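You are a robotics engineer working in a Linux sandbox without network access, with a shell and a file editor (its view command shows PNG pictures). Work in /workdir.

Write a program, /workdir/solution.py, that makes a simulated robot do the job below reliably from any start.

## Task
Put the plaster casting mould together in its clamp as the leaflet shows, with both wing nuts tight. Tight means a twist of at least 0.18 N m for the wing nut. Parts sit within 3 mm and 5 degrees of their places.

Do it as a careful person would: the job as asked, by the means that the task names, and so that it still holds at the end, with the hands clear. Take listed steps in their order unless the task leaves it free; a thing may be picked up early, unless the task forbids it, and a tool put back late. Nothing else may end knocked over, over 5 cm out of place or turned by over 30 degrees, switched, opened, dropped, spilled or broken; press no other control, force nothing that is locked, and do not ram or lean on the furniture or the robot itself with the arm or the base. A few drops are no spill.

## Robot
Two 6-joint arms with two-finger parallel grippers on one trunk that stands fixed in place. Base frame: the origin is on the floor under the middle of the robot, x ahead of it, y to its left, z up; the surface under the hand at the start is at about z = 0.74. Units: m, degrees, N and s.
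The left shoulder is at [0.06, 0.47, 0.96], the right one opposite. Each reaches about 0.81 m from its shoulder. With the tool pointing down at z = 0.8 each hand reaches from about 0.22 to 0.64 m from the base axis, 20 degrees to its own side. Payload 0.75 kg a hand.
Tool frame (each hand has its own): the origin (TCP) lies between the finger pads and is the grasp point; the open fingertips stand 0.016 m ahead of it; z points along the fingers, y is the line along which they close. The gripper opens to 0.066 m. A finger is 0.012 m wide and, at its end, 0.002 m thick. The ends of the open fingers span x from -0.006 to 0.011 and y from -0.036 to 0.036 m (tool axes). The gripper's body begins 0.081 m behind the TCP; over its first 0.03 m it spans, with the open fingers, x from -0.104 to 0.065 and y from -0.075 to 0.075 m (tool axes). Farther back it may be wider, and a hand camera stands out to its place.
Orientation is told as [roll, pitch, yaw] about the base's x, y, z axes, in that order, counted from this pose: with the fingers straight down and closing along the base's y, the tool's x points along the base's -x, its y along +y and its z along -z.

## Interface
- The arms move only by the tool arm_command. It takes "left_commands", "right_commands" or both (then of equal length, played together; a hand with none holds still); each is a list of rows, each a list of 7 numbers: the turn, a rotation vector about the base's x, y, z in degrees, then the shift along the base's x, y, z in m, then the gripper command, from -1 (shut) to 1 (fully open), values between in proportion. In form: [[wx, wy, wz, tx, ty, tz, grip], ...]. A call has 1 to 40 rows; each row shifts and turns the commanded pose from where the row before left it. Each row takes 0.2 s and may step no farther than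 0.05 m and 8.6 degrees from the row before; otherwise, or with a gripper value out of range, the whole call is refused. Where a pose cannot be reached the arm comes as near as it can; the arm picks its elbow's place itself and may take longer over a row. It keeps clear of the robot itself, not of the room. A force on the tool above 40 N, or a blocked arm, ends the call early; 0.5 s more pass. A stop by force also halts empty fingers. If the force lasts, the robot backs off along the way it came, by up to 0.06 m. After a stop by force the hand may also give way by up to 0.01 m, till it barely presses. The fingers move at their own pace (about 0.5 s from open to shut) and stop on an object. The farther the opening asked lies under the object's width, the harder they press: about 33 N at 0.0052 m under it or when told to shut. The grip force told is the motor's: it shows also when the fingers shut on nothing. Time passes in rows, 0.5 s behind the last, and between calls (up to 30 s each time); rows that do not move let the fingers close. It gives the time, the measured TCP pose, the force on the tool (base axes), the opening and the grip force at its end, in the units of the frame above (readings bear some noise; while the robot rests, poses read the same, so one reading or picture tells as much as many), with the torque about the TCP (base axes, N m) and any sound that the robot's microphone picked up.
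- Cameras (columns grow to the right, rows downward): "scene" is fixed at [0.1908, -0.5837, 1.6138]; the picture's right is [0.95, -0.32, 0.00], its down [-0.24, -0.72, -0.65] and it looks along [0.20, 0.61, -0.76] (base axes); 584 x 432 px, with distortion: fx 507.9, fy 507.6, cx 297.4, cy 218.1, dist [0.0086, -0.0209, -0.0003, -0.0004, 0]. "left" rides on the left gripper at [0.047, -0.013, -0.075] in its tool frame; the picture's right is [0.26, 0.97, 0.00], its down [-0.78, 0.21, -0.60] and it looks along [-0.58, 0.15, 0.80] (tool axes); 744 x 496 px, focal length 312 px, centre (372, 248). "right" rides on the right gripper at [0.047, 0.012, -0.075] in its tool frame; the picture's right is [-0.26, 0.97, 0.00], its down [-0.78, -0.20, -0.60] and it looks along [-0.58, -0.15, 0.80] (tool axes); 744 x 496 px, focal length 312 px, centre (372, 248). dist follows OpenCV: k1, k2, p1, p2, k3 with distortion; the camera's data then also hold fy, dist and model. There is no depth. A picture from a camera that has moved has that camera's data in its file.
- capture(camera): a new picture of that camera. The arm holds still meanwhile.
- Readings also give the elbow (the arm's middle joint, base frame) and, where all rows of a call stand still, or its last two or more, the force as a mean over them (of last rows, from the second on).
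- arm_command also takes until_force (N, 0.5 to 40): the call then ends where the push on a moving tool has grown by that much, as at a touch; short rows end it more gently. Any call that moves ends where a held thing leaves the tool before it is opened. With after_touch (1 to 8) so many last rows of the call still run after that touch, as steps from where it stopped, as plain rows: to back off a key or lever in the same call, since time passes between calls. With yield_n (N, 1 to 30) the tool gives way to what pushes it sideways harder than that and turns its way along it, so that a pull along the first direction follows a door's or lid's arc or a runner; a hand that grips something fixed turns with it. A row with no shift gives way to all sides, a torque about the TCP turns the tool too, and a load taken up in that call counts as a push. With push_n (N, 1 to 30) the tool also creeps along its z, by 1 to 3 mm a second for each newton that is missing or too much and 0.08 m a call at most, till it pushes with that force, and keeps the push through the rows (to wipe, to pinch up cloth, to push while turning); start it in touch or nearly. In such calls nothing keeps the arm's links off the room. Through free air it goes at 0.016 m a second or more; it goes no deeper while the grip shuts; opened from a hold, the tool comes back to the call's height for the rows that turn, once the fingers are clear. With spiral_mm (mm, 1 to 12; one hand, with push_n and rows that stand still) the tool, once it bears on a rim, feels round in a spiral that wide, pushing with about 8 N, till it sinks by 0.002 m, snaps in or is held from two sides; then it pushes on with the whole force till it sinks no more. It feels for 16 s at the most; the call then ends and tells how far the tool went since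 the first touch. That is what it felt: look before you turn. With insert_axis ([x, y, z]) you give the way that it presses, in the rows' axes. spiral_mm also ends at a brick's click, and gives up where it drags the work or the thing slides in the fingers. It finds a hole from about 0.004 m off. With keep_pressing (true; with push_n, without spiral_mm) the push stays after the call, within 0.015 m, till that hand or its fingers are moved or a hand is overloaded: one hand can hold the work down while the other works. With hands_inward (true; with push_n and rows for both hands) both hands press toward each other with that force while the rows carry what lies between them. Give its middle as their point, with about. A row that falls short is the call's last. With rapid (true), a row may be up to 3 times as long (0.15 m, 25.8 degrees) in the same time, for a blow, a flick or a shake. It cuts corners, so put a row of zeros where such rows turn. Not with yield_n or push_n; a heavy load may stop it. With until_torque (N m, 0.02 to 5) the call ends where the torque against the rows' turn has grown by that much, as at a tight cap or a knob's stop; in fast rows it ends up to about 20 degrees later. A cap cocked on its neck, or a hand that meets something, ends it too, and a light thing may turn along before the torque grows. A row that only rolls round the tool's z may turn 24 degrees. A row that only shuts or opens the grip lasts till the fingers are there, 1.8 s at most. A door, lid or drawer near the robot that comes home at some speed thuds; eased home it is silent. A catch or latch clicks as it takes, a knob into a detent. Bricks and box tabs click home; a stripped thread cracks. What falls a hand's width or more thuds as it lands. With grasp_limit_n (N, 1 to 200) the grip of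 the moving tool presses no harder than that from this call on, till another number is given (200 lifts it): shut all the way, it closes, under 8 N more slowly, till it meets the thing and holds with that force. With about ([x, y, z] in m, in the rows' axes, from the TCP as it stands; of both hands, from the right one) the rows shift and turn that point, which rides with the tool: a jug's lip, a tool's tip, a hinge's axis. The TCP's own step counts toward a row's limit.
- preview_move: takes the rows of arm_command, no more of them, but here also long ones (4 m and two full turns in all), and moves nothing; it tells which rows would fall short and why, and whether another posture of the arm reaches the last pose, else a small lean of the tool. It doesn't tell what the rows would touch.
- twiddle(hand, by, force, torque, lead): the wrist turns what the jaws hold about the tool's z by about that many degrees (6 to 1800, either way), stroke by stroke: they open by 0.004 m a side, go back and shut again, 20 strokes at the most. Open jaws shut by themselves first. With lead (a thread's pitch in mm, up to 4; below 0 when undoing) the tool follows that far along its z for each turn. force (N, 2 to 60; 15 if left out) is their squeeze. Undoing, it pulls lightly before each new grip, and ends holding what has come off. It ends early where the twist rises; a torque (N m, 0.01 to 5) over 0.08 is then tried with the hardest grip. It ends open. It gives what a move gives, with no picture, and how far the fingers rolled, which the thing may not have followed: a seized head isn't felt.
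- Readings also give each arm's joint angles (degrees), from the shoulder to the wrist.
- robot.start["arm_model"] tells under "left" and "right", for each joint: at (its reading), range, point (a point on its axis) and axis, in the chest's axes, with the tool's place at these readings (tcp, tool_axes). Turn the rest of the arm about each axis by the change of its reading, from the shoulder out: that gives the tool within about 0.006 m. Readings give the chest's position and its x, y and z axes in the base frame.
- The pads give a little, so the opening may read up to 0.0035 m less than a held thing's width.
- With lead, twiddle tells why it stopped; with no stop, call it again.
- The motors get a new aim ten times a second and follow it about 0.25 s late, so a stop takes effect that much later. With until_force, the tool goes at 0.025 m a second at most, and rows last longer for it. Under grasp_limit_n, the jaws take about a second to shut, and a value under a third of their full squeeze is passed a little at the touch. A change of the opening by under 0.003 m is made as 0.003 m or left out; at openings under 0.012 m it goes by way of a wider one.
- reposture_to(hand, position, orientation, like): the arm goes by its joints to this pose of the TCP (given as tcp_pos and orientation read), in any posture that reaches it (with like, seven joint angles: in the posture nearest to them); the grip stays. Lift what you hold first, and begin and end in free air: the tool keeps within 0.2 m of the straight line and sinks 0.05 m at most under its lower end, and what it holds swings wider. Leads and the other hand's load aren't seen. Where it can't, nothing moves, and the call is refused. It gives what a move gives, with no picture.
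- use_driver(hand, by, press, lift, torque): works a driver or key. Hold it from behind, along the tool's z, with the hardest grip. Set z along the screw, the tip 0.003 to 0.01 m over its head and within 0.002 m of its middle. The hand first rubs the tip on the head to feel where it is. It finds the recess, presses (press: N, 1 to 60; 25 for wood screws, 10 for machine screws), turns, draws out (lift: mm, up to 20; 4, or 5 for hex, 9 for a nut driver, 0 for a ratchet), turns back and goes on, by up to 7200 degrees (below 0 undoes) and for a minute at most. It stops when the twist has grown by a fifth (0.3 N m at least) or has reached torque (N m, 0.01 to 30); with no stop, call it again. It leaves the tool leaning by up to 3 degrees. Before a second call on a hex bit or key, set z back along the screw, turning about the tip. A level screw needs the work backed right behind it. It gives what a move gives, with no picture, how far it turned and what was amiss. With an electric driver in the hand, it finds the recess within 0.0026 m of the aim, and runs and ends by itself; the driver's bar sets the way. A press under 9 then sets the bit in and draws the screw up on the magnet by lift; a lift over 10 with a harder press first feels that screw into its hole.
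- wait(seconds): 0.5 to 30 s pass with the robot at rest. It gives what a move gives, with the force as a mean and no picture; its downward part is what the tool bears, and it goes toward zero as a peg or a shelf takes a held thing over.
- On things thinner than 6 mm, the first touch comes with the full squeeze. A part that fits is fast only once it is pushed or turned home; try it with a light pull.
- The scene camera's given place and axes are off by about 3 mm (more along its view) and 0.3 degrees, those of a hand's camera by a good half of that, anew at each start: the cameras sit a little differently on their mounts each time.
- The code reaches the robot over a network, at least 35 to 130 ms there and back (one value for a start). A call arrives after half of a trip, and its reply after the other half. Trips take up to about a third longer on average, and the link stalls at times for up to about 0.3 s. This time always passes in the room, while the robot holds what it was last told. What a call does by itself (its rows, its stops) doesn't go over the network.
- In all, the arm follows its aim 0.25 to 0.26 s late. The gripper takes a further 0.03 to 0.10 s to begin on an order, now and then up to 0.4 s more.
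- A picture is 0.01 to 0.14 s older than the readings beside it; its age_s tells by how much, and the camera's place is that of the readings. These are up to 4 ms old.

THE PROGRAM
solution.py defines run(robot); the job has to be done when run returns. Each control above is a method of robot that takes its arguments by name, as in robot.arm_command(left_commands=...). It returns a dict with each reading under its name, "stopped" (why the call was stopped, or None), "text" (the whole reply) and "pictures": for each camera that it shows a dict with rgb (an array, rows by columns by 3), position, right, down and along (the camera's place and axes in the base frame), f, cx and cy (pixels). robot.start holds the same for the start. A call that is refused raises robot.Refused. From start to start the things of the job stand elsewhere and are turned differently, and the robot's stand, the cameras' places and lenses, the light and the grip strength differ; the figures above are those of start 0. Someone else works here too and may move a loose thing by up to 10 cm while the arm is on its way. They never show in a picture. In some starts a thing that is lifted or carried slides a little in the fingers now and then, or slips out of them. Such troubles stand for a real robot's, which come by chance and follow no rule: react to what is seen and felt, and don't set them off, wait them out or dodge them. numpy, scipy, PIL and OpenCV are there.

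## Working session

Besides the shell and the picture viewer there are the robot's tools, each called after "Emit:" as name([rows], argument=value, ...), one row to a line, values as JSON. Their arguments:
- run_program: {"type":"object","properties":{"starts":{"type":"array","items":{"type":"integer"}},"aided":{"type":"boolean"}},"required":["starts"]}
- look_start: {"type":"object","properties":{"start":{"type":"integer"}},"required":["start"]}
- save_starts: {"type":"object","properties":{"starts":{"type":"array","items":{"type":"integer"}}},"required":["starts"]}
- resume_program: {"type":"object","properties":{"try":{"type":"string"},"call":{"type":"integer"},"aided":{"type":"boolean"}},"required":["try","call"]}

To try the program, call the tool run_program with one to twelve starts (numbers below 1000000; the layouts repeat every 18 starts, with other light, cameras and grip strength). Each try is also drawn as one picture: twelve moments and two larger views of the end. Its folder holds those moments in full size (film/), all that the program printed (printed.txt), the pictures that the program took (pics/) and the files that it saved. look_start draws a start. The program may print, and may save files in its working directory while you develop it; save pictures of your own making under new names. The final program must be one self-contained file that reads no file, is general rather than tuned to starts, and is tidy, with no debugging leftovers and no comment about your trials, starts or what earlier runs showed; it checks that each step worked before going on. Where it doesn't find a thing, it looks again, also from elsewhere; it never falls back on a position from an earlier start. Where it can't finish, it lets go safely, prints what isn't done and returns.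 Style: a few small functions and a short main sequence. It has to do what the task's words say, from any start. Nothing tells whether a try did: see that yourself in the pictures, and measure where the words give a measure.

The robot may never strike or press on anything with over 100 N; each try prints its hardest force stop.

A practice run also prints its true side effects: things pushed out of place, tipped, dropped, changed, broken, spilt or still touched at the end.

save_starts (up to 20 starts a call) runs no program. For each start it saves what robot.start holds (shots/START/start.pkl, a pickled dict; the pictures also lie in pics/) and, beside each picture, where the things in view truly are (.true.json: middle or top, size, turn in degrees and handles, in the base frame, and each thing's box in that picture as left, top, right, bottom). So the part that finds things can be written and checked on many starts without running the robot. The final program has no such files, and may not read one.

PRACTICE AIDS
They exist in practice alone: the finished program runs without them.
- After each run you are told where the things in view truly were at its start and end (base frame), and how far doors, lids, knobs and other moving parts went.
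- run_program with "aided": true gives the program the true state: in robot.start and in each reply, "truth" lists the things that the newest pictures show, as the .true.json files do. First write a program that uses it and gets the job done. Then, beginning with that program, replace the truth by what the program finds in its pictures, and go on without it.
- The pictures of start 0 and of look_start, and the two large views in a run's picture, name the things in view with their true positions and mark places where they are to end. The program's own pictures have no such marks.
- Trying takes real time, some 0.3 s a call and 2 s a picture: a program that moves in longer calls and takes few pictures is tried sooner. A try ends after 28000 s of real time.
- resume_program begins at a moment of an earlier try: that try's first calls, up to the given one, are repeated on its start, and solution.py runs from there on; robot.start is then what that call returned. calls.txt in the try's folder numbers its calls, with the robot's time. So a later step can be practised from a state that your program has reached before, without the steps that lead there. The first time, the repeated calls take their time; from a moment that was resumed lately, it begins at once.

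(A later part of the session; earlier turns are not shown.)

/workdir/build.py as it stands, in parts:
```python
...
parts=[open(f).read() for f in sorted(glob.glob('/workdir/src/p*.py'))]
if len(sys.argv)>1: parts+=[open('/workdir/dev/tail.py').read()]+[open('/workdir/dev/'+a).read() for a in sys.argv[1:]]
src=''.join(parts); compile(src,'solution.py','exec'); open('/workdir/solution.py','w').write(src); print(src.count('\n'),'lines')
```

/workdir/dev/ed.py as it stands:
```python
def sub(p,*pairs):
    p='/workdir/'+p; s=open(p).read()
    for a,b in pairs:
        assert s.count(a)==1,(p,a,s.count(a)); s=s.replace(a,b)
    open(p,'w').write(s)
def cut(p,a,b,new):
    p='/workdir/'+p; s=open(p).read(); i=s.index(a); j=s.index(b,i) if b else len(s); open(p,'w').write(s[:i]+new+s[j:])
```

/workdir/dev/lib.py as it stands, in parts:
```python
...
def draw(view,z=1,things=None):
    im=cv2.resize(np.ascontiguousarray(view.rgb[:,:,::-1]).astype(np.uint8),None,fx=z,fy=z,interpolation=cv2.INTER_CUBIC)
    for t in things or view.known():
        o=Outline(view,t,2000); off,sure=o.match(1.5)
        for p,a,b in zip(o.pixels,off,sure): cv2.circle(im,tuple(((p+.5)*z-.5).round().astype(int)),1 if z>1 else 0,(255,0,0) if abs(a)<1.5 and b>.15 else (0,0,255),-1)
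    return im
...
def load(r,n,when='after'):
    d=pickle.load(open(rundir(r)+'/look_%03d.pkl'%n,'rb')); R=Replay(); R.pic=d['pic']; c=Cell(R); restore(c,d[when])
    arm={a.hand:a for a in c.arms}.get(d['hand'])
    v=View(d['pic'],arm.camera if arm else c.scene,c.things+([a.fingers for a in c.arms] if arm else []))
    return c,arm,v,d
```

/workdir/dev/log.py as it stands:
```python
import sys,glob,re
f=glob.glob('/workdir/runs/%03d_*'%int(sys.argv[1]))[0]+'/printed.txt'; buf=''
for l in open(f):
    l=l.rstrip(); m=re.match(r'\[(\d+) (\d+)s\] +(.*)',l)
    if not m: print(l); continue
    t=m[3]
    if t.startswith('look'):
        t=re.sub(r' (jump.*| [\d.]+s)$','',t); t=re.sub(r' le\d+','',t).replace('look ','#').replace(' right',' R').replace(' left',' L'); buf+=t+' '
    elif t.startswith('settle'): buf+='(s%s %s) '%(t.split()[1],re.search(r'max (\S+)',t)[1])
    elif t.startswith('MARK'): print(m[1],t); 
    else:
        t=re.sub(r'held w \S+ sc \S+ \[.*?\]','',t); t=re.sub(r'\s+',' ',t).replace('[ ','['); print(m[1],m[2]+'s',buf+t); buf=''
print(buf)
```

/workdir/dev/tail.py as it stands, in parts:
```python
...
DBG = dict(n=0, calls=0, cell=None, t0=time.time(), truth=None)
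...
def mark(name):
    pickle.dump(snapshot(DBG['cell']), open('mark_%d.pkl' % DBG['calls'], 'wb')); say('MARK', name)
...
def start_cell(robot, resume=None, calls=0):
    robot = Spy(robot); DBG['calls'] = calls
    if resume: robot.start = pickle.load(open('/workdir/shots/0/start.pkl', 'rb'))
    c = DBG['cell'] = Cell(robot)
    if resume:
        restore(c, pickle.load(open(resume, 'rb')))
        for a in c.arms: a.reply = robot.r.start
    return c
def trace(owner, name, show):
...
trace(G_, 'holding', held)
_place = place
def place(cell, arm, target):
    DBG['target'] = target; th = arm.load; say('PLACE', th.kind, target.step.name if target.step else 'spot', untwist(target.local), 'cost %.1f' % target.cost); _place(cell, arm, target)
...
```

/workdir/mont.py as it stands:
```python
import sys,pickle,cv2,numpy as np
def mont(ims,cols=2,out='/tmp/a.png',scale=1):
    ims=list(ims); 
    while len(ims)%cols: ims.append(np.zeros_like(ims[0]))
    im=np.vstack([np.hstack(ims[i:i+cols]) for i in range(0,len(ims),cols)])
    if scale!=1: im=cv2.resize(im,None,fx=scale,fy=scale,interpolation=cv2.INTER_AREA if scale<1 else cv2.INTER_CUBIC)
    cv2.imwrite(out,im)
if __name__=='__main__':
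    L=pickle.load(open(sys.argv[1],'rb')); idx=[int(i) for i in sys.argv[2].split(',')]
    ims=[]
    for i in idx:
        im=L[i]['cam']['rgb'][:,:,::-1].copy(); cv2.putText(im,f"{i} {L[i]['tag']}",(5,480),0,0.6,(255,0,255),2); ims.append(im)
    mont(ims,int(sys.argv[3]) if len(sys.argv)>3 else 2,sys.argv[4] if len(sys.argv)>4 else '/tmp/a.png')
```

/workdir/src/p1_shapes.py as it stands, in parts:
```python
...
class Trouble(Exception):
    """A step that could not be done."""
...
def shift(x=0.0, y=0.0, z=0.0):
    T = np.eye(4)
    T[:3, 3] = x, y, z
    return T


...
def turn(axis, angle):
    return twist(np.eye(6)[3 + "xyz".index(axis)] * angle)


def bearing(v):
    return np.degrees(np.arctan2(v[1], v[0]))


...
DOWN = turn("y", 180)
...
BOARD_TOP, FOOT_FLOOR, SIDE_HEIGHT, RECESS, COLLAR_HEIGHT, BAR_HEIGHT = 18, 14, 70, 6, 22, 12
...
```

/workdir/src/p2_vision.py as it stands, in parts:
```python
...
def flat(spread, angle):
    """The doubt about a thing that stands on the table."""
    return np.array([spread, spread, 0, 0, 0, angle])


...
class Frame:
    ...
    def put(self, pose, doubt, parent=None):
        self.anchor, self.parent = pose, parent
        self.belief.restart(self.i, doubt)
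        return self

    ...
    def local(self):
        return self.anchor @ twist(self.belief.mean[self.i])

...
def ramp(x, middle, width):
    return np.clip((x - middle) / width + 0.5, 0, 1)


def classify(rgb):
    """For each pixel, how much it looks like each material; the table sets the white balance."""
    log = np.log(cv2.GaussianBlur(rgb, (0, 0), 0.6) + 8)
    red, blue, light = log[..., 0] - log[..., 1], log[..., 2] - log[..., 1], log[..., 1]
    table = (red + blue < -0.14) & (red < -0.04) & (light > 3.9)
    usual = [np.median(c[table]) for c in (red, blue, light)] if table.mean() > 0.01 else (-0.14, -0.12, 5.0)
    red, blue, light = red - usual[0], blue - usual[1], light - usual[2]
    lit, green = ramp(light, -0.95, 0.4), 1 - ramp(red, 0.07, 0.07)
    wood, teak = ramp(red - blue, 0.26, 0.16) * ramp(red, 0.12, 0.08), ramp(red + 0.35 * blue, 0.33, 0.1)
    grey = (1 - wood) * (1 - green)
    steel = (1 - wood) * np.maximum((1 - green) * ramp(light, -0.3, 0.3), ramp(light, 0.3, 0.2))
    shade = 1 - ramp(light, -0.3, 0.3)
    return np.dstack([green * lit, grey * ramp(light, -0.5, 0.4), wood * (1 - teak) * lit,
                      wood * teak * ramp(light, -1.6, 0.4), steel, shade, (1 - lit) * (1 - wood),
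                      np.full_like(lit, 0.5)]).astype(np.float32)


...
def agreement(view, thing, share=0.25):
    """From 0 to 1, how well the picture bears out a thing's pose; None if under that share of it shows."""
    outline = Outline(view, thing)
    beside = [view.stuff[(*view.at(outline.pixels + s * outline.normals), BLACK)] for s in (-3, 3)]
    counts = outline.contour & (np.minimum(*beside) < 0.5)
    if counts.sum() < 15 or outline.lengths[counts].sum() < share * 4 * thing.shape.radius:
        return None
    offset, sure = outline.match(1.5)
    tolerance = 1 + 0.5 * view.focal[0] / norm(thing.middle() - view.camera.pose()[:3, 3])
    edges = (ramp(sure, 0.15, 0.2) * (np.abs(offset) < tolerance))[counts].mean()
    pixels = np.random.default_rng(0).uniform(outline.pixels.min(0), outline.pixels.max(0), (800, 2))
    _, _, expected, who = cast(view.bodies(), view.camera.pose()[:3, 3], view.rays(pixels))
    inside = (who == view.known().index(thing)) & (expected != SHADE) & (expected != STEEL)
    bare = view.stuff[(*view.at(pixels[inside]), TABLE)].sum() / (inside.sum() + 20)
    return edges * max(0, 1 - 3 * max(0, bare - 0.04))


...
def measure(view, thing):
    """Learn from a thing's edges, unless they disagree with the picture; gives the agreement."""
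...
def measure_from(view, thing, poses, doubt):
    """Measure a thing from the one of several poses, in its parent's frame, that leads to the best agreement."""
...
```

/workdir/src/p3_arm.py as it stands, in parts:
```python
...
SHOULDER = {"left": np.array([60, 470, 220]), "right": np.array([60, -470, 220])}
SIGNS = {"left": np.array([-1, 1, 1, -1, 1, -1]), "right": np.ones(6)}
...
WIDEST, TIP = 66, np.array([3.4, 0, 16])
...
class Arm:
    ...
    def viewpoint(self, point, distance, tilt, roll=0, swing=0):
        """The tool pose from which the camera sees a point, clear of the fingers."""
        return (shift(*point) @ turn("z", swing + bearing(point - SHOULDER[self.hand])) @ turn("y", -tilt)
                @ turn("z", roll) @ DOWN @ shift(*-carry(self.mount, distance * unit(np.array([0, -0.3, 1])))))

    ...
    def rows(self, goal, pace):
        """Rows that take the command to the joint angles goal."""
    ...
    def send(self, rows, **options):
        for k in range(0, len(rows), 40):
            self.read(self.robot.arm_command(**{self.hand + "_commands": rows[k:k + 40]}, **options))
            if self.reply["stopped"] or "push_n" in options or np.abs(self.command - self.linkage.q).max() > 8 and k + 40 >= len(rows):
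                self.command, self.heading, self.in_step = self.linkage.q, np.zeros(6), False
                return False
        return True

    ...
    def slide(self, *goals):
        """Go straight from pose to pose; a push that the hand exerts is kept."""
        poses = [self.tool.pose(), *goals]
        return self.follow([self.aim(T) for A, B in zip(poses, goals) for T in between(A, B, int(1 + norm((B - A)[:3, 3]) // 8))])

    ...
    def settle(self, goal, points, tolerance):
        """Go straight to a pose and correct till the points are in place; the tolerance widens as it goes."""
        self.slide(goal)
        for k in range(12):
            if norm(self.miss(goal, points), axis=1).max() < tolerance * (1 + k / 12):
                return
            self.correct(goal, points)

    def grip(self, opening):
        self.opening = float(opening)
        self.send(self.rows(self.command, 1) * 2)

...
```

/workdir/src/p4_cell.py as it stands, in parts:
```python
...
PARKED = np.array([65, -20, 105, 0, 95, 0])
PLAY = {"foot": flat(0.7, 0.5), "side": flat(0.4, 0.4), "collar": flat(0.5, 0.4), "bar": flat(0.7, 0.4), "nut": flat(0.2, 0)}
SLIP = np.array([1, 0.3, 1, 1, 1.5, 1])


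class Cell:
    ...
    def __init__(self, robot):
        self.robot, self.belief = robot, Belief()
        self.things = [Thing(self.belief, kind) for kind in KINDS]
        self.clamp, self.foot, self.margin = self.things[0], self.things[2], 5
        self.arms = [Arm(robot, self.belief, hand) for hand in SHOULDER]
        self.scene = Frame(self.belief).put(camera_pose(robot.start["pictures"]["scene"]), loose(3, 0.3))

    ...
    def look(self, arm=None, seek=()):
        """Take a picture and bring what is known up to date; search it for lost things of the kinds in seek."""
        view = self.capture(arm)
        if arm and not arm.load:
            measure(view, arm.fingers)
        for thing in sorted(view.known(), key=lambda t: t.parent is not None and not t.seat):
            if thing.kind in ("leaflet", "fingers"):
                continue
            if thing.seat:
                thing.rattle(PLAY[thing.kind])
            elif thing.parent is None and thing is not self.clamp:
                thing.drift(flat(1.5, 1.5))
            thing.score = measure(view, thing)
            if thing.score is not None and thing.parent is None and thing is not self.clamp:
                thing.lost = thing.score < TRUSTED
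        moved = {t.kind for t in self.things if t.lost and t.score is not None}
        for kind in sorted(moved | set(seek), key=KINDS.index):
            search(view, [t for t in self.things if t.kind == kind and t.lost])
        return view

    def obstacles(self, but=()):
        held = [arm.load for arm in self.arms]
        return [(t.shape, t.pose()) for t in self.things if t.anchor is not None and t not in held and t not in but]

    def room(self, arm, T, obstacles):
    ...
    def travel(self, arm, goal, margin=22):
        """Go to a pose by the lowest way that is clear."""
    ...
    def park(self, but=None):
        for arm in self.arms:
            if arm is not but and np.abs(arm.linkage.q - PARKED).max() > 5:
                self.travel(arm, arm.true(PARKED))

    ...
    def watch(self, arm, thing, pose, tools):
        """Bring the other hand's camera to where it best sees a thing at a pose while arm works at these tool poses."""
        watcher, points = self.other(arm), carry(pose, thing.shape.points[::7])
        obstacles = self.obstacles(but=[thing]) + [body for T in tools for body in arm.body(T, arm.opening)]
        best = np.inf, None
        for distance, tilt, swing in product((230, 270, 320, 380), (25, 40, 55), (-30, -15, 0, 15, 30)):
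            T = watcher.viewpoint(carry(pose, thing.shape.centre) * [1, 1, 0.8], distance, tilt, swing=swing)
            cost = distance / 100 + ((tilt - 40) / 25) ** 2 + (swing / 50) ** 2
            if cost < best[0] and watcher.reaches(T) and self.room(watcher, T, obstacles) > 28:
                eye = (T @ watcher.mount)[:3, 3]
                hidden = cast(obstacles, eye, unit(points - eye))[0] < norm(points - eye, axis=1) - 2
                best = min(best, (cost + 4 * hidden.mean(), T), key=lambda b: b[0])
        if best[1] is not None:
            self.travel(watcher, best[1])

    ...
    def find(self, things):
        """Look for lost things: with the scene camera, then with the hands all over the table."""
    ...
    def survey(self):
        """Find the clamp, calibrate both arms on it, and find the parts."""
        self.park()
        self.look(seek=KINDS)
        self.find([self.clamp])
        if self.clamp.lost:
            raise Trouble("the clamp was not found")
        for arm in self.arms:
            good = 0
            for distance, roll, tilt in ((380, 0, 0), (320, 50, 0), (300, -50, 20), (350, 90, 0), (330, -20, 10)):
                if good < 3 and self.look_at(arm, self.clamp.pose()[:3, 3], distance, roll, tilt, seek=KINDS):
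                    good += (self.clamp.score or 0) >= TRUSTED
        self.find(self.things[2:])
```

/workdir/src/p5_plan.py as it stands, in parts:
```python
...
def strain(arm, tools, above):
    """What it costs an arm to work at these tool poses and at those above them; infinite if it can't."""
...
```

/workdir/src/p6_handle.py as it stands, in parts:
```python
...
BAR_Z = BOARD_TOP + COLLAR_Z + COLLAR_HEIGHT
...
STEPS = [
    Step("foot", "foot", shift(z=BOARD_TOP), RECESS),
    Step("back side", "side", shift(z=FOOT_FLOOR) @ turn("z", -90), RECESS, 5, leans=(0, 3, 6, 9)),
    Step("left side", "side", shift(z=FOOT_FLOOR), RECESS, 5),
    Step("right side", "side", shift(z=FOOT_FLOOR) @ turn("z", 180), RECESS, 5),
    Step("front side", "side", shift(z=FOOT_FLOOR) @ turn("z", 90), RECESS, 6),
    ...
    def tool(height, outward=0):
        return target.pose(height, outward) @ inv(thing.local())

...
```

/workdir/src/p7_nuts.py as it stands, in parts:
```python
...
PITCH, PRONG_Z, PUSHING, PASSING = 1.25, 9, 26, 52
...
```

View /tmp/a.png

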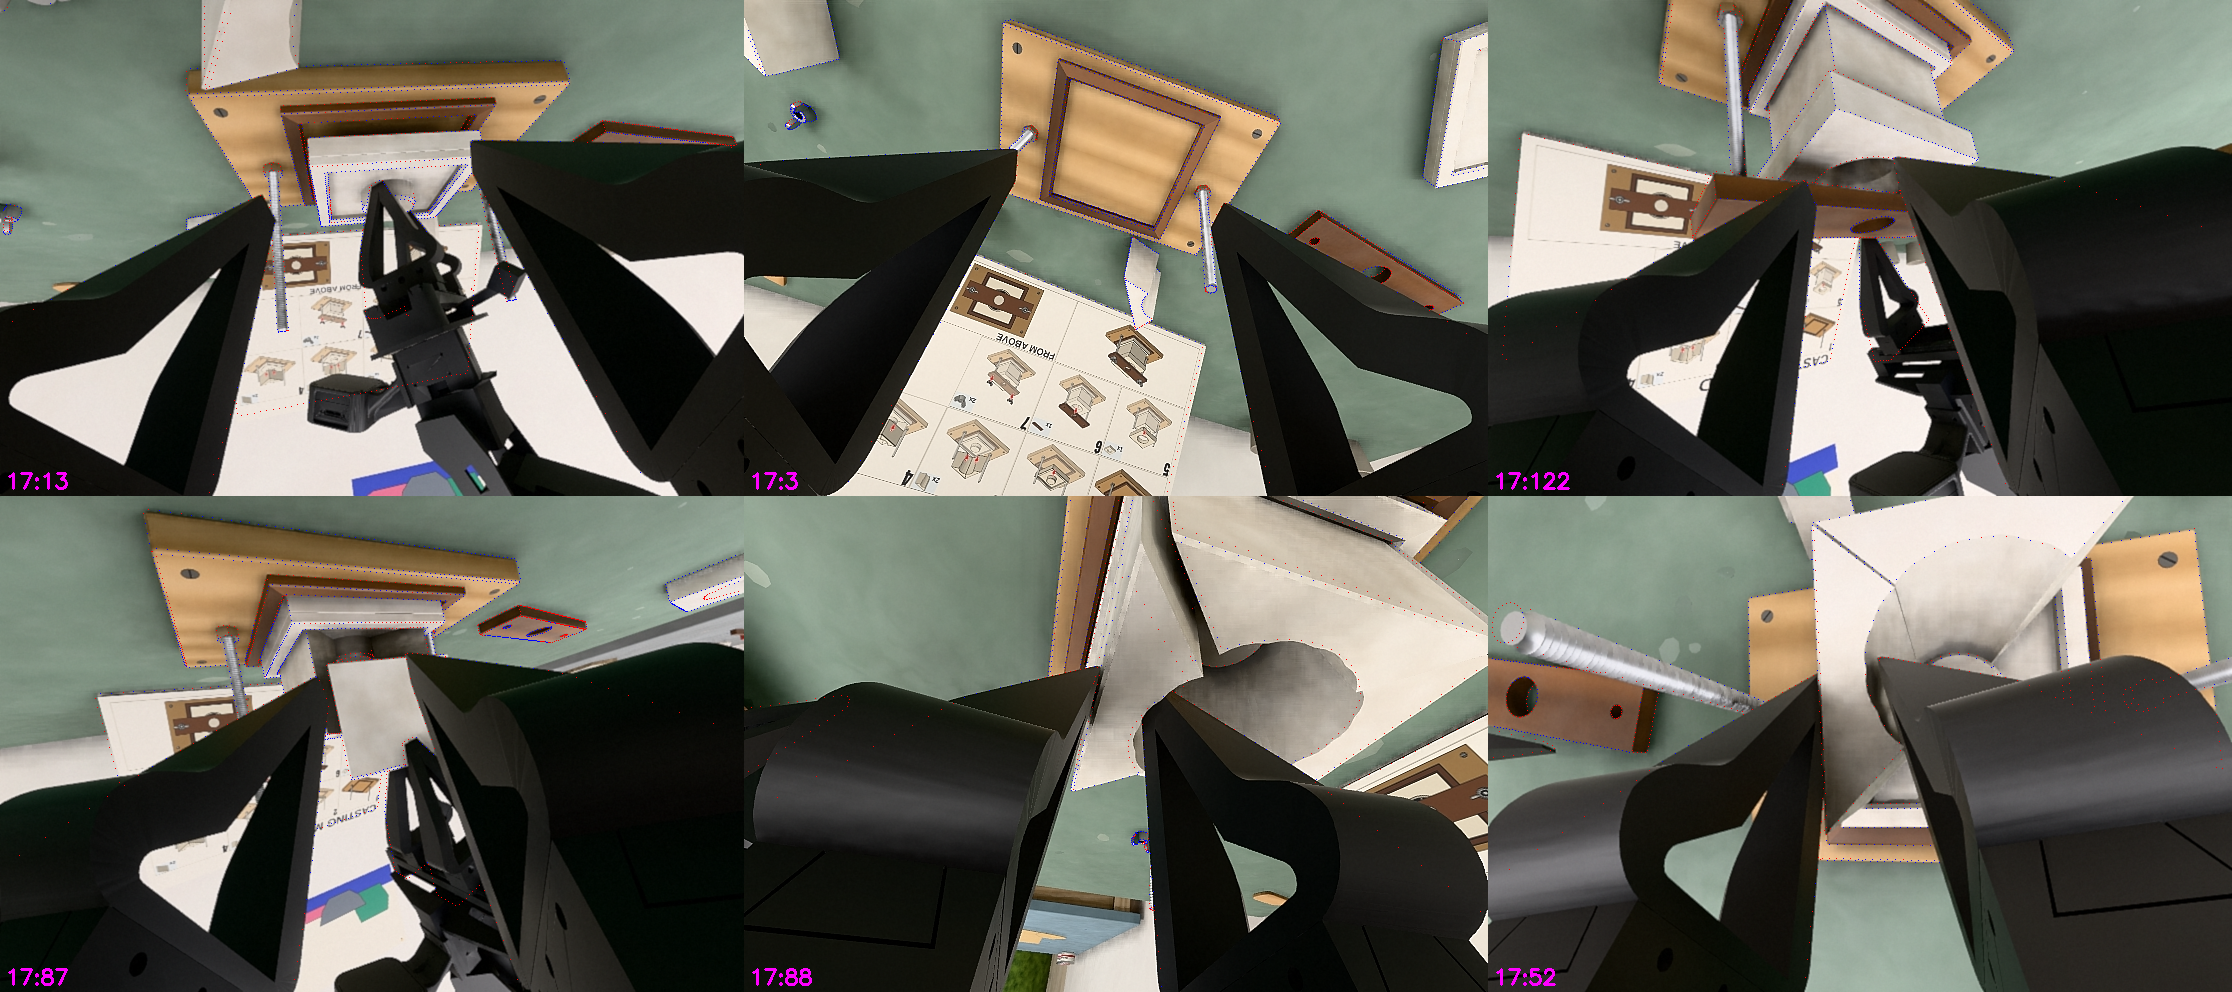

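```bash
cd /workdir/dev; cat > t10.py <<'EOF'
from lib import *
ims=[]
for r,n,(x0,y0,x1,y1) in ((17,13,(560,100,744,200)),(17,3,(530,200,714,300)),(17,87,(460,80,644,180)),(17,122,(190,150,374,250))):
    c,arm,v,d=load(r,n); z=4
    raw=v.rgb[y0:y1,x0:x1,::-1].astype(np.uint8); s=v.stuff[y0:y1,x0:x1]
    col=np.array([[0,160,0],[255,255,255],[0,200,255],[0,0,200],[0,0,0],[0,0,0],[255,0,0],[0,0,0]])
    cl=(s@col).clip(0,255).astype(np.uint8)
    ims+= [cv2.resize(raw,None,fx=z,fy=z,interpolation=cv2.INTER_NEAREST),cv2.resize(cl,None,fx=z,fy=z,interpolation=cv2.INTER_NEAREST),draw(v,z)[y0*z:y1*z,x0*z:x1*z]]
    if n==13: print(v.rgb[112:142:2,630].astype(int).tolist())
    if n==3: print(v.rgb[225:262:2,620].astype(int).tolist())
mont(ims,3)
EOF
python t10.py
```

```text
[[126, 143, 130], [120, 139, 124], [117, 134, 120], [111, 127, 114], [102, 116, 105], [99, 111, 102], [72, 63, 46], [67, 43, 18], [64, 41, 16], [64, 42, 18], [60, 37, 15], [129, 99, 80], [134, 102, 83], [133, 100, 81], [136, 104, 85]]
[[117, 135, 119], [110, 126, 111], [106, 123, 108], [104, 120, 106], [103, 117, 105], [96, 110, 98], [98, 106, 92], [61, 51, 31], [60, 39, 17], [130, 97, 74], [118, 82, 59], [122, 87, 64], [119, 86, 63], [123, 89, 66], [123, 90, 67], [125, 90, 66], [122, 87, 63], [121, 87, 63], [117, 82, 57]]
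```

View /tmp/a.png

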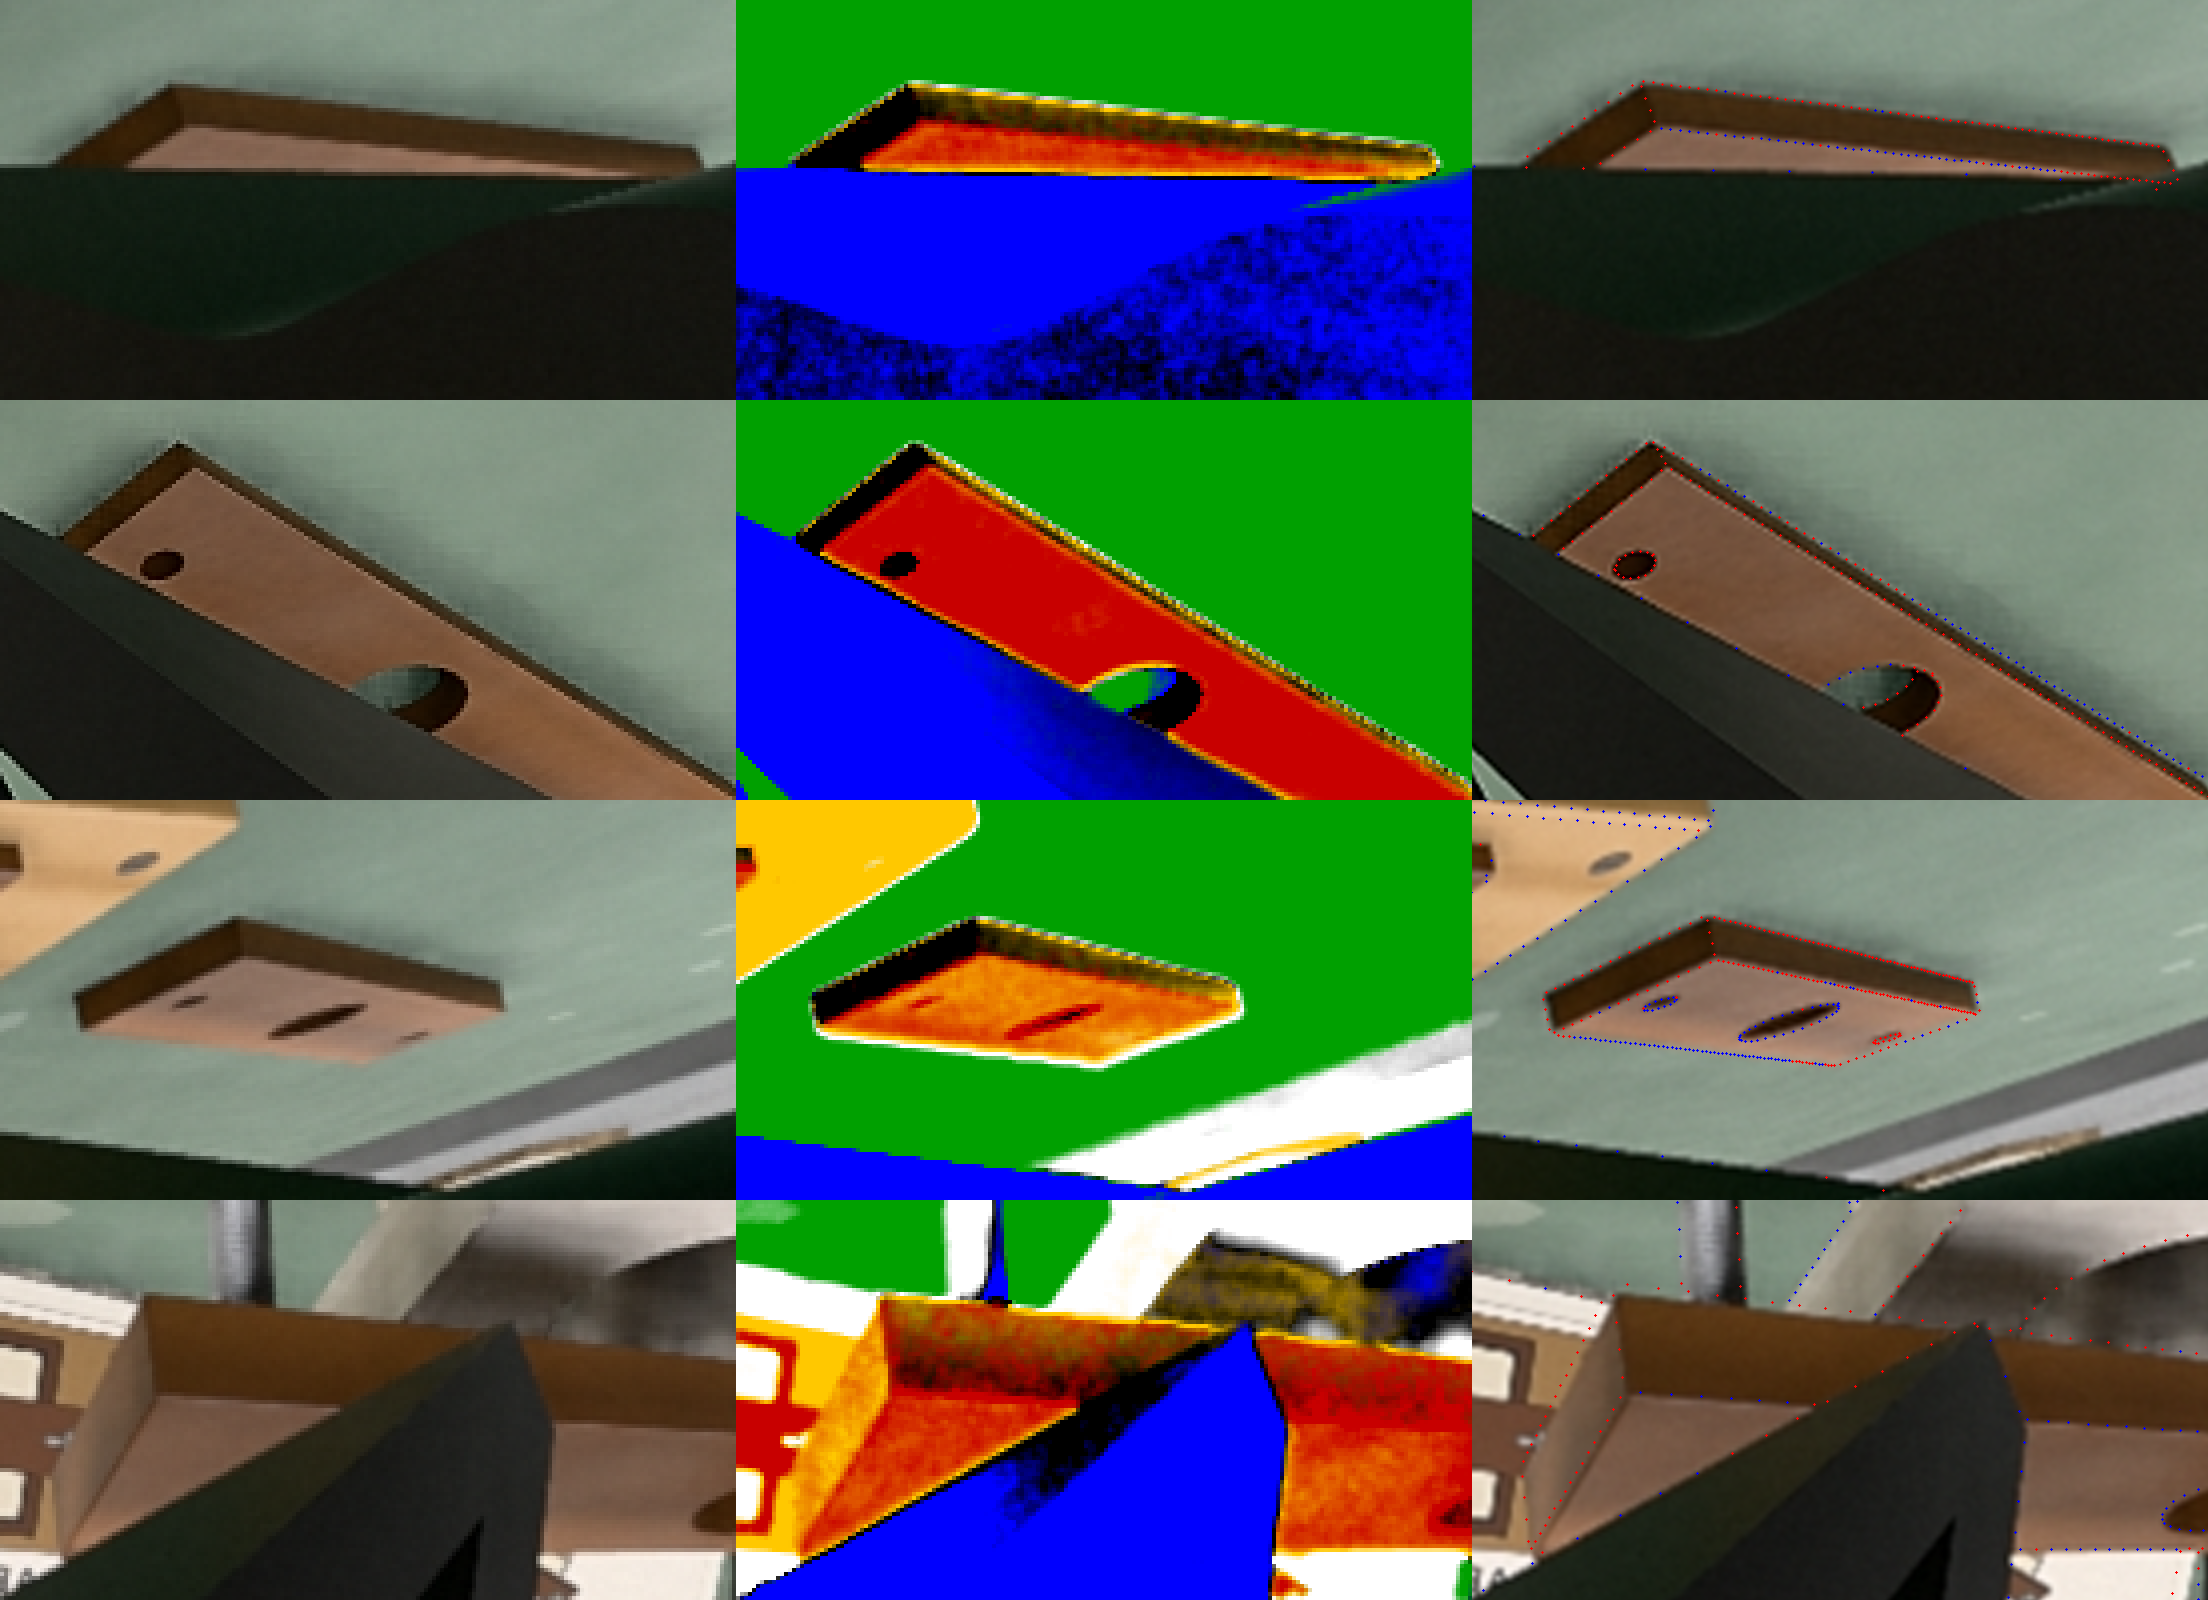

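```bash
cd /workdir/dev; python - <<'EOF'
from ed import *
sub('src/p2_vision.py',('''    wood, teak = ramp(red - blue, 0.26, 0.16) * ramp(red, 0.12, 0.08), ramp(red + 0.35 * blue, 0.33, 0.1)
''','''    wood = ramp(red - blue, 0.26, 0.16) * ramp(red, 0.12, 0.08)
    teak = np.maximum(ramp(red + 0.35 * blue, 0.33, 0.1), ramp(-light, 0.75, 0.3) * ramp(red - blue, 0.55, 0.2))
'''))
EOF
cat > relook.py <<'EOF'
import os; os.environ['LOUD']='1'
from lib import *
os.chdir('/tmp')
r=sys.argv[1]
for n in sys.argv[2].split(','):
    c,arm,v,d=load(r,int(n),'before'); DBG['pic']=d['pic']; DBG['n']=int(n)-1; c.look(arm,d['seek'])
EOF
python relook.py 17 2,3,5,7,13,87,114,118,120,122,124,126 | cut -c1-150
```

```text
[0 0s] look 2 left cl94 le79 ba93 si100 si94 si95 nu84 nu98 jump [-4.3  0.5  1.4  0.9  0.2 -0.5] 1.0s
[0 0s] look 3 left cl93 le79 fo95 ba89 si100 si94 nu87 jump [ 0.2  0.9  0.8 -0.2  0.1  0.2] 0.7s
[0 0s] look 5 right cl92 le79 ba90 si86 si93 jump [-7.6  1.6 -1.1  1.2  4.  -0.9] 0.8s
[0 0s] look 7 right cl94 le79 ba98 si98 si84 si83 nu81 jump [-2.6  0.1 -1.5  0.2 -0.1  0.3] 0.7s
[0 0s] look 13 right cl69 le79 fo69 ba98 nu62 jump [ 1.3 -0.1  1.1 -0.2  0.   0.3] 0.8s
[0 0s] look 87 right cl89 le79 co100 ba81 jump [ 0.5  0.1 -1.5  0.2  0.2  0. ] 0.7s
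[0 0s] look 114 left cl71 le79 co68 ba62 si91 nu72 nu61 jump [-1.1 -0.7  0.4 -0.1  0.1  0.2] 0.9s
[0 0s] look 118 right cl86 le79 co95 ba17 jump [-0.2  0.3  0.4 -0.   0.   0. ] 0.7s
[0 0s] look 120 right cl86 le79 ba51 jump [-0.1 -0.1  0.3 -0.2  0.   0. ] 0.7s
[0 0s] look 122 right cl87 le79 ba52 jump [ 0.   0.1  0.3 -0.  -0.  -0. ] 0.7s
[0 0s] look 124 right cl87 le79 ba53 jump [-0.   0.1  0.3  0.  -0.   0. ] 0.7s
[0 0s] look 126 right cl86 le79 ba65 jump [-0.4 -0.   0.3 -0.   0.   0. ] 0.7s
```

```bash
cd /workdir/dev; python - <<'EOF'
from ed import *
sub('src/p2_vision.py',('''    counts = outline.contour & (np.minimum(*beside) < 0.5)
    if counts.sum() < 15 or outline.lengths[counts].sum() < share * 4 * thing.shape.radius:
        return None
''','''    clear = np.minimum(*beside) < 0.5
    for counts in [outline.contour & clear] + [clear] * (thing.parent is not None):
        if counts.sum() >= 15 and outline.lengths[counts].sum() >= share * 4 * thing.shape.radius:
            break
    else:
        return None
'''))
sub('src/p3_arm.py',('[0, -0.3, 1]','[0, -0.4, 1]'))
sub('src/p4_cell.py',
('''PLAY = {"foot": flat(0.7, 0.5), "side": flat(0.4, 0.4), "collar": flat(0.5, 0.4), "bar": flat(0.7, 0.4), "nut": flat(0.2, 0)}
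''','''PLAY = {"foot": flat(0.7, 0.5), "side": flat(0.4, 0.4), "collar": flat(0.5, 0.4),
        "bar": np.array([0.7, 0.7, 0.2, 0.2, 0.2, 0.4]), "nut": np.array([0.15, 0.15, 0.4, 0.2, 0.2, 6])}
'''),
('''        self.clamp, self.foot, self.margin = self.things[0], self.things[2], 5
''','''        self.clamp, self.foot, self.parts = self.things[0], self.things[2], self.things[2:]
        self.margin, self.reserved = 5, []
'''),
('''            thing.score = measure(view, thing)
            if thing.score is not None and thing.parent''','''            thing.score = measure(view, thing)
            if thing.seat and thing.kind == "nut" and arm and (thing.score or 1) < 0.7:
                measure_from(view, thing, [thing.local() @ turn("z", a) for a in range(0, 180, 15)], PLAY["nut"])
            if thing.score is not None and thing.parent'''),
('''        return [(t.shape, t.pose()) for t in self.things if t.anchor is not None and t not in held and t not in but]
''','''        return self.reserved + [(t.shape, t.pose()) for t in self.things
                                if t.anchor is not None and t not in held and t not in but]
'''),
('''        best = np.inf, None
        for distance, tilt''','''        best, watcher.opening = (np.inf, None), WIDEST
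        for distance, tilt'''),
('self.find(self.things[2:])','self.find(self.parts)'))
cut('src/p7_nuts.py','PITCH,',None,'''PITCH, PUSHING, PASSING = 1.25, 22, 52
PIVOT = np.array([[0, 0, TIP[2]]])
LAST_ROLL, BACKLASH = 165, 45
NEARLY_DOWN, SNUG, TIGHT = 1.5, 0.35, 0.55


class Spanner:
    """Turns a wing nut by pushing on its wings with both fingertips, which works with a tilted hand too."""

    def __init__(self, cell, nut):
        self.cell, self.nut = cell, nut
        for self.tilt, self.arm in product(range(4, 50, 3), cell.arms):
            if np.isfinite(strain(self.arm, self.pose(0), self.pose(30))):
                break
        else:
            raise Trouble(f"the {nut.seat.name} is out of reach")
        cell.park(but=self.arm)
        self.arm.opening = PASSING
        cell.travel(self.arm, self.pose(30))
        cell.look(self.arm)
        self.arm.slide(self.pose(self.tilt / 3))
        cell.look(self.arm)

    def pose(self, lift, roll=0):
        point = self.nut.pose()[:3, 3] + [0, 0, 6 + self.tilt / 12 + lift]
        return (shift(*point) @ turn("z", bearing(point - SHOULDER[self.arm.hand])) @ turn("y", -self.tilt) @ DOWN
                @ turn("z", roll) @ shift(*-PIVOT[0]))

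    def roll(self):
        return SIGNS[self.arm.hand][5] * self.arm.linkage.q[5]

    def roll_to(self, roll, pace=1, **options):
        goal = np.r_[self.arm.command[:5], SIGNS[self.arm.hand][5] * roll]
        return self.arm.send(self.arm.rows(goal, pace), **options)

    def torque(self):
        return -self.arm.tool.pose()[:3, 2] @ self.arm.reply[self.arm.hand + "_torque"]

    def gap(self):
        """How high the nut stands above the bar."""
        return self.nut.local()[2, 3] - BAR_Z - BAR_HEIGHT

    def engage(self):
        """Set the fingertips between the wings; gives the roll at which they will meet them."""
        wings = bearing(inv(self.pose(0))[:3, :3] @ self.nut.pose()[:3, 1]) - 90
        first = (wings + 90 + LAST_ROLL - 5) % 180 - LAST_ROLL + 5
        self.roll_to(first)
        self.arm.settle(self.pose(0, first), PIVOT, 1.3)
        self.arm.grip(PUSHING)
        return first + BACKLASH

    def release(self, met):
        """Open clear of the bar and see where the nut has got to."""
        turned = max(0, self.roll() - met)
        self.nut.put(self.nut.local() @ turn("z", -turned) @ shift(z=-PITCH * turned / 360), PLAY["nut"], self.cell.clamp)
        self.arm.slide(self.pose(self.tilt / 3, self.roll() - 15))
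        self.arm.grip(PASSING)
        self.cell.look(self.arm)

    def leave(self):
        self.arm.slide(self.pose(30, self.roll()))

    def run_down(self):
        """Spin the nut down till it almost touches the bar; any further, it would tip the bar."""
        for _ in range(24):
            if self.gap() < NEARLY_DOWN + 0.15:
                return self.leave()
            met = self.engage()
            self.roll_to(min(LAST_ROLL, met + 360 * (self.gap() - NEARLY_DOWN) / PITCH), until_torque=SNUG)
            self.release(met)
        raise Trouble(f"the {self.nut.seat.name} does not run down its thread")

    def tighten(self, torque):
        """Turn in small steps till the nut holds out against a torque."""
        for _ in range(10):
            met, held = self.engage(), False
            for roll in np.arange(met - 12, LAST_ROLL, 4):
                held = not self.roll_to(roll) or self.torque() > torque
                if held:
                    break
            self.release(met)
            if held and self.gap() < NEARLY_DOWN:
                return self.leave()
        raise Trouble(f"the {self.nut.seat.name} does not get tight")


def fasten(cell):
    """Run both nuts down, then tighten them in turn, so that the bar stays level."""
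    left, right = (next(t for t in cell.parts if t.seat is step) for step in STEPS[-2:])
    for nut in (left, right):
        Spanner(cell, nut).run_down()
    for nut, torque in ((right, SNUG), (left, TIGHT), (right, TIGHT), (left, TIGHT)):
        Spanner(cell, nut).tighten(torque)
''')
sub('dev/tail.py',('''_place = place
''','''def truth_of(*names): return [(round(x['centre'][2] * 1000 - 740), x['yaw'], x['tilt']) for x in DBG['truth'] or [] if any(n in x['name'] for n in names)]
trace(Spanner, '__init__', lambda o, n, t, s, c, nut: 'SPANNER %s %s tilt %d gap %.2f' % (nut.seat.name, s.arm.hand, s.tilt, s.gap()))
trace(Spanner, 'release', lambda o, n, t, s, met: 'REL met %.0f gap %.2f yaw %.0f %s' % (met, s.gap(), bearing(s.nut.local()[:, 0]) % 180, truth_of('nut', 'bar')))
trace(Spanner, 'roll_to', lambda o, n, t, s, *a, **k: s.arm.width < 40 and 'roll %.0f T %.2f w %.1f lag %s' % (s.roll(), s.torque(), s.arm.width, (s.arm.command - s.arm.linkage.q).round(1)))
_place = place
'''))
sub('dev/log.py',('''    elif t.startswith('MARK')''','''    elif t.startswith('roll'): buf+='<%s:%s> '%(t.split()[1],t.split()[3])
    elif t.startswith('MARK')'''))
EOF
cat > e10.py <<'EOF'
def run(robot):
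    c=start_cell(robot,'/workdir/runs/017_start0/mark_379.pkl',379)
    c.arms[1].in_step=False
    fasten(c); c.park(); mark('end')
EOF
cd ..; python build.py e10.py
```

```text
1441 lines
```

Emit:
resume_program(try="017_start0", call=379, aided=true)

```text
start 0: the program ran to its end; ended at 1115 s after 440 calls; force stops 0; side effects: none; picture: runs/022_start0/film.png
truly, at the start (base frame, m): mould foot middle [0.335, 0.266, 0.754], turned 130.0 degrees; mould side middle [0.441, -0.287, 0.775], turned 176.0 degrees; mould side middle [0.316, -0.048, 0.775], turned -31.0 degrees; mould side middle [0.613, 0.074, 0.775], turned 25.0 degrees; mould side middle [0.619, -0.157, 0.775], turned -78.0 degrees; pouring collar middle [0.369, 0.452, 0.751], turned 80.0 degrees; clamp bar middle [0.518, 0.3, 0.746], turned 78.0 degrees; wing nut middle [0.555, -0.333, 0.75], turned -33.0 degrees; wing nut middle [0.357, -0.148, 0.75], turned 101.0 degrees
truly, at the end (base frame, m): mould foot middle [0.486, 0.0, 0.772], turned -180.0 degrees; mould side middle [0.517, 0.0, 0.807], turned 90.0 degrees; mould side middle [0.486, 0.03, 0.807], turned -180.0 degrees; mould side middle [0.456, 0.0, 0.807], turned -90.0 degrees; mould side middle [0.487, -0.03, 0.807], turned 0.0 degrees; pouring collar middle [0.487, -0.001, 0.847], turned -90.0 degrees; clamp bar middle [0.485, 0.0, 0.864], turned 90.0 degrees; wing nut middle [0.485, -0.085, 0.88], turned -150.0 degrees; wing nut middle [0.485, 0.085, 0.881], turned -129.0 degrees

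[778 1072s] roll 68 T 0.22 w 22.0 lag [ 0.2 -1.9 -0.7  0.3 -0.  -0.6]
[779 1073s] roll 72 T 0.23 w 22.4 lag [ 0.2 -1.9 -0.7  0.2 -0.1 -0.7]
[780 1074s] roll 76 T 0.10 w 22.0 lag [ 0.2 -1.8 -0.7  0.2 -0.4 -0.3]
[781 1074s] roll 80 T 0.27 w 22.0 lag [ 0.2 -1.8 -0.6  0.3 -0.5 -0.9]
[782 1075s] roll 84 T 0.28 w 22.0 lag [ 0.2 -1.8 -0.7  0.2 -0.4 -0.7]
[783 1076s] roll 88 T 0.25 w 22.0 lag [ 0.2 -1.6 -1.   0.2 -0.2 -0.5]
[784 1077s] roll 92 T 0.20 w 22.0 lag [ 0.3 -1.6 -1.   0.1 -0.2 -0.2]
[785 1078s] roll 96 T 0.30 w 22.4 lag [ 0.3 -1.6 -1.   0.3 -0.3 -0.6]
[786 1078s] roll 100 T 0.22 w 22.4 lag [ 0.3 -1.7 -0.7  0.2 -0.4 -0.6]
[787 1079s] roll 104 T 0.29 w 22.4 lag [ 0.4 -1.7 -0.7  0.2 -0.4 -0.6]
[788 1080s] roll 108 T 0.27 w 22.4 lag [ 0.4 -1.6 -0.8  0.2 -0.4 -0.4]
[789 1081s] roll 112 T 0.31 w 22.4 lag [ 0.4 -1.6 -0.8  0.1 -0.4 -0.6]
[790 1082s] roll 116 T 0.32 w 22.4 lag [ 0.4 -1.6 -0.7  0.1 -0.4 -0.4]
[791 1082s] roll 120 T 0.29 w 22.4 lag [ 0.5 -1.5 -1.   0.  -0.3 -0.5]
[792 1083s] roll 124 T 0.30 w 22.4 lag [ 0.5 -1.5 -0.9  0.1 -0.4 -0.6]
[793 1084s] roll 128 T 0.34 w 22.4 lag [ 0.5 -1.4 -1.1  0.1 -0.1 -0.3]
[794 1085s] roll 132 T 0.38 w 22.4 lag [ 0.6 -1.5 -0.9  0.1 -0.3 -0.5]
[795 1085s] roll 136 T 0.29 w 22.4 lag [ 0.6 -1.5 -0.9  0.1 -0.2 -0.5]
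[796 1086s] roll 140 T 0.35 w 22.4 lag [ 0.6 -1.4 -1.2  0.2  0.2 -0.7]
[797 1087s] roll 144 T 0.36 w 22.4 lag [ 0.6 -1.3 -1.3  0.2  0.3 -0.6]
[798 1088s] roll 148 T 0.36 w 22.4 lag [ 0.6 -1.3 -1.2  0.2  0.3 -0.7]
[799 1088s] roll 152 T 0.12 w 21.7 lag [ 0.7 -1.3 -1.1  0.4 -0.  -0.3]
[800 1089s] roll 156 T 0.23 w 21.7 lag [ 0.8 -1.3 -1.   0.4 -0.2 -0.4]
[801 1090s] roll 160 T 0.26 w 21.7 lag [ 0.8 -1.3 -1.1  0.3 -0.4 -0.3]
[802 1091s] roll 164 T 0.19 w 22.0 lag [ 0.8 -1.3 -1.1  0.4 -0.7 -0.4]
[805 1093s] look 39 left cl58 le79 fo32 co76 ba41 nu78 jump [-1.   1.4  0.4  0.2  0.1  0.2] 2.4s
[805 1093s] REL met 64 gap 0.39 yaw 131 [(124, 90.0, 0), (140, -150.0, 0), (141, -139.0, 0)]
[810 1102s]   settle 4 calls miss [-0.  -0.9 -0.2] max 0.9 q [43. 46. 50. -1. 79. 83.]
[812 1104s] roll -50 T 0.29 w 22.8 lag [ 0.1 -1.9 -0.6 -0.2  0.3 -0.2]
[813 1106s] STOPPED stopped in row 1 (left hand): the held thing left the tool; the commanded pose is now the measured one
[813 1106s] roll -46 T 0.01 w 22.0 lag [0. 0. 0. 0. 0. 0.]
[816 1108s] look 40 left cl77 le79 ba67 nu92 jump [ 0.8  0.1  0.  -0.  -0.1  0. ] 0.7s
[816 1108s] REL met -38 gap 0.75 yaw 141 [(124, 90.0, 0), (140, -150.0, 0), (141, -129.0, 0)]
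[819 1116s] MARK end
```

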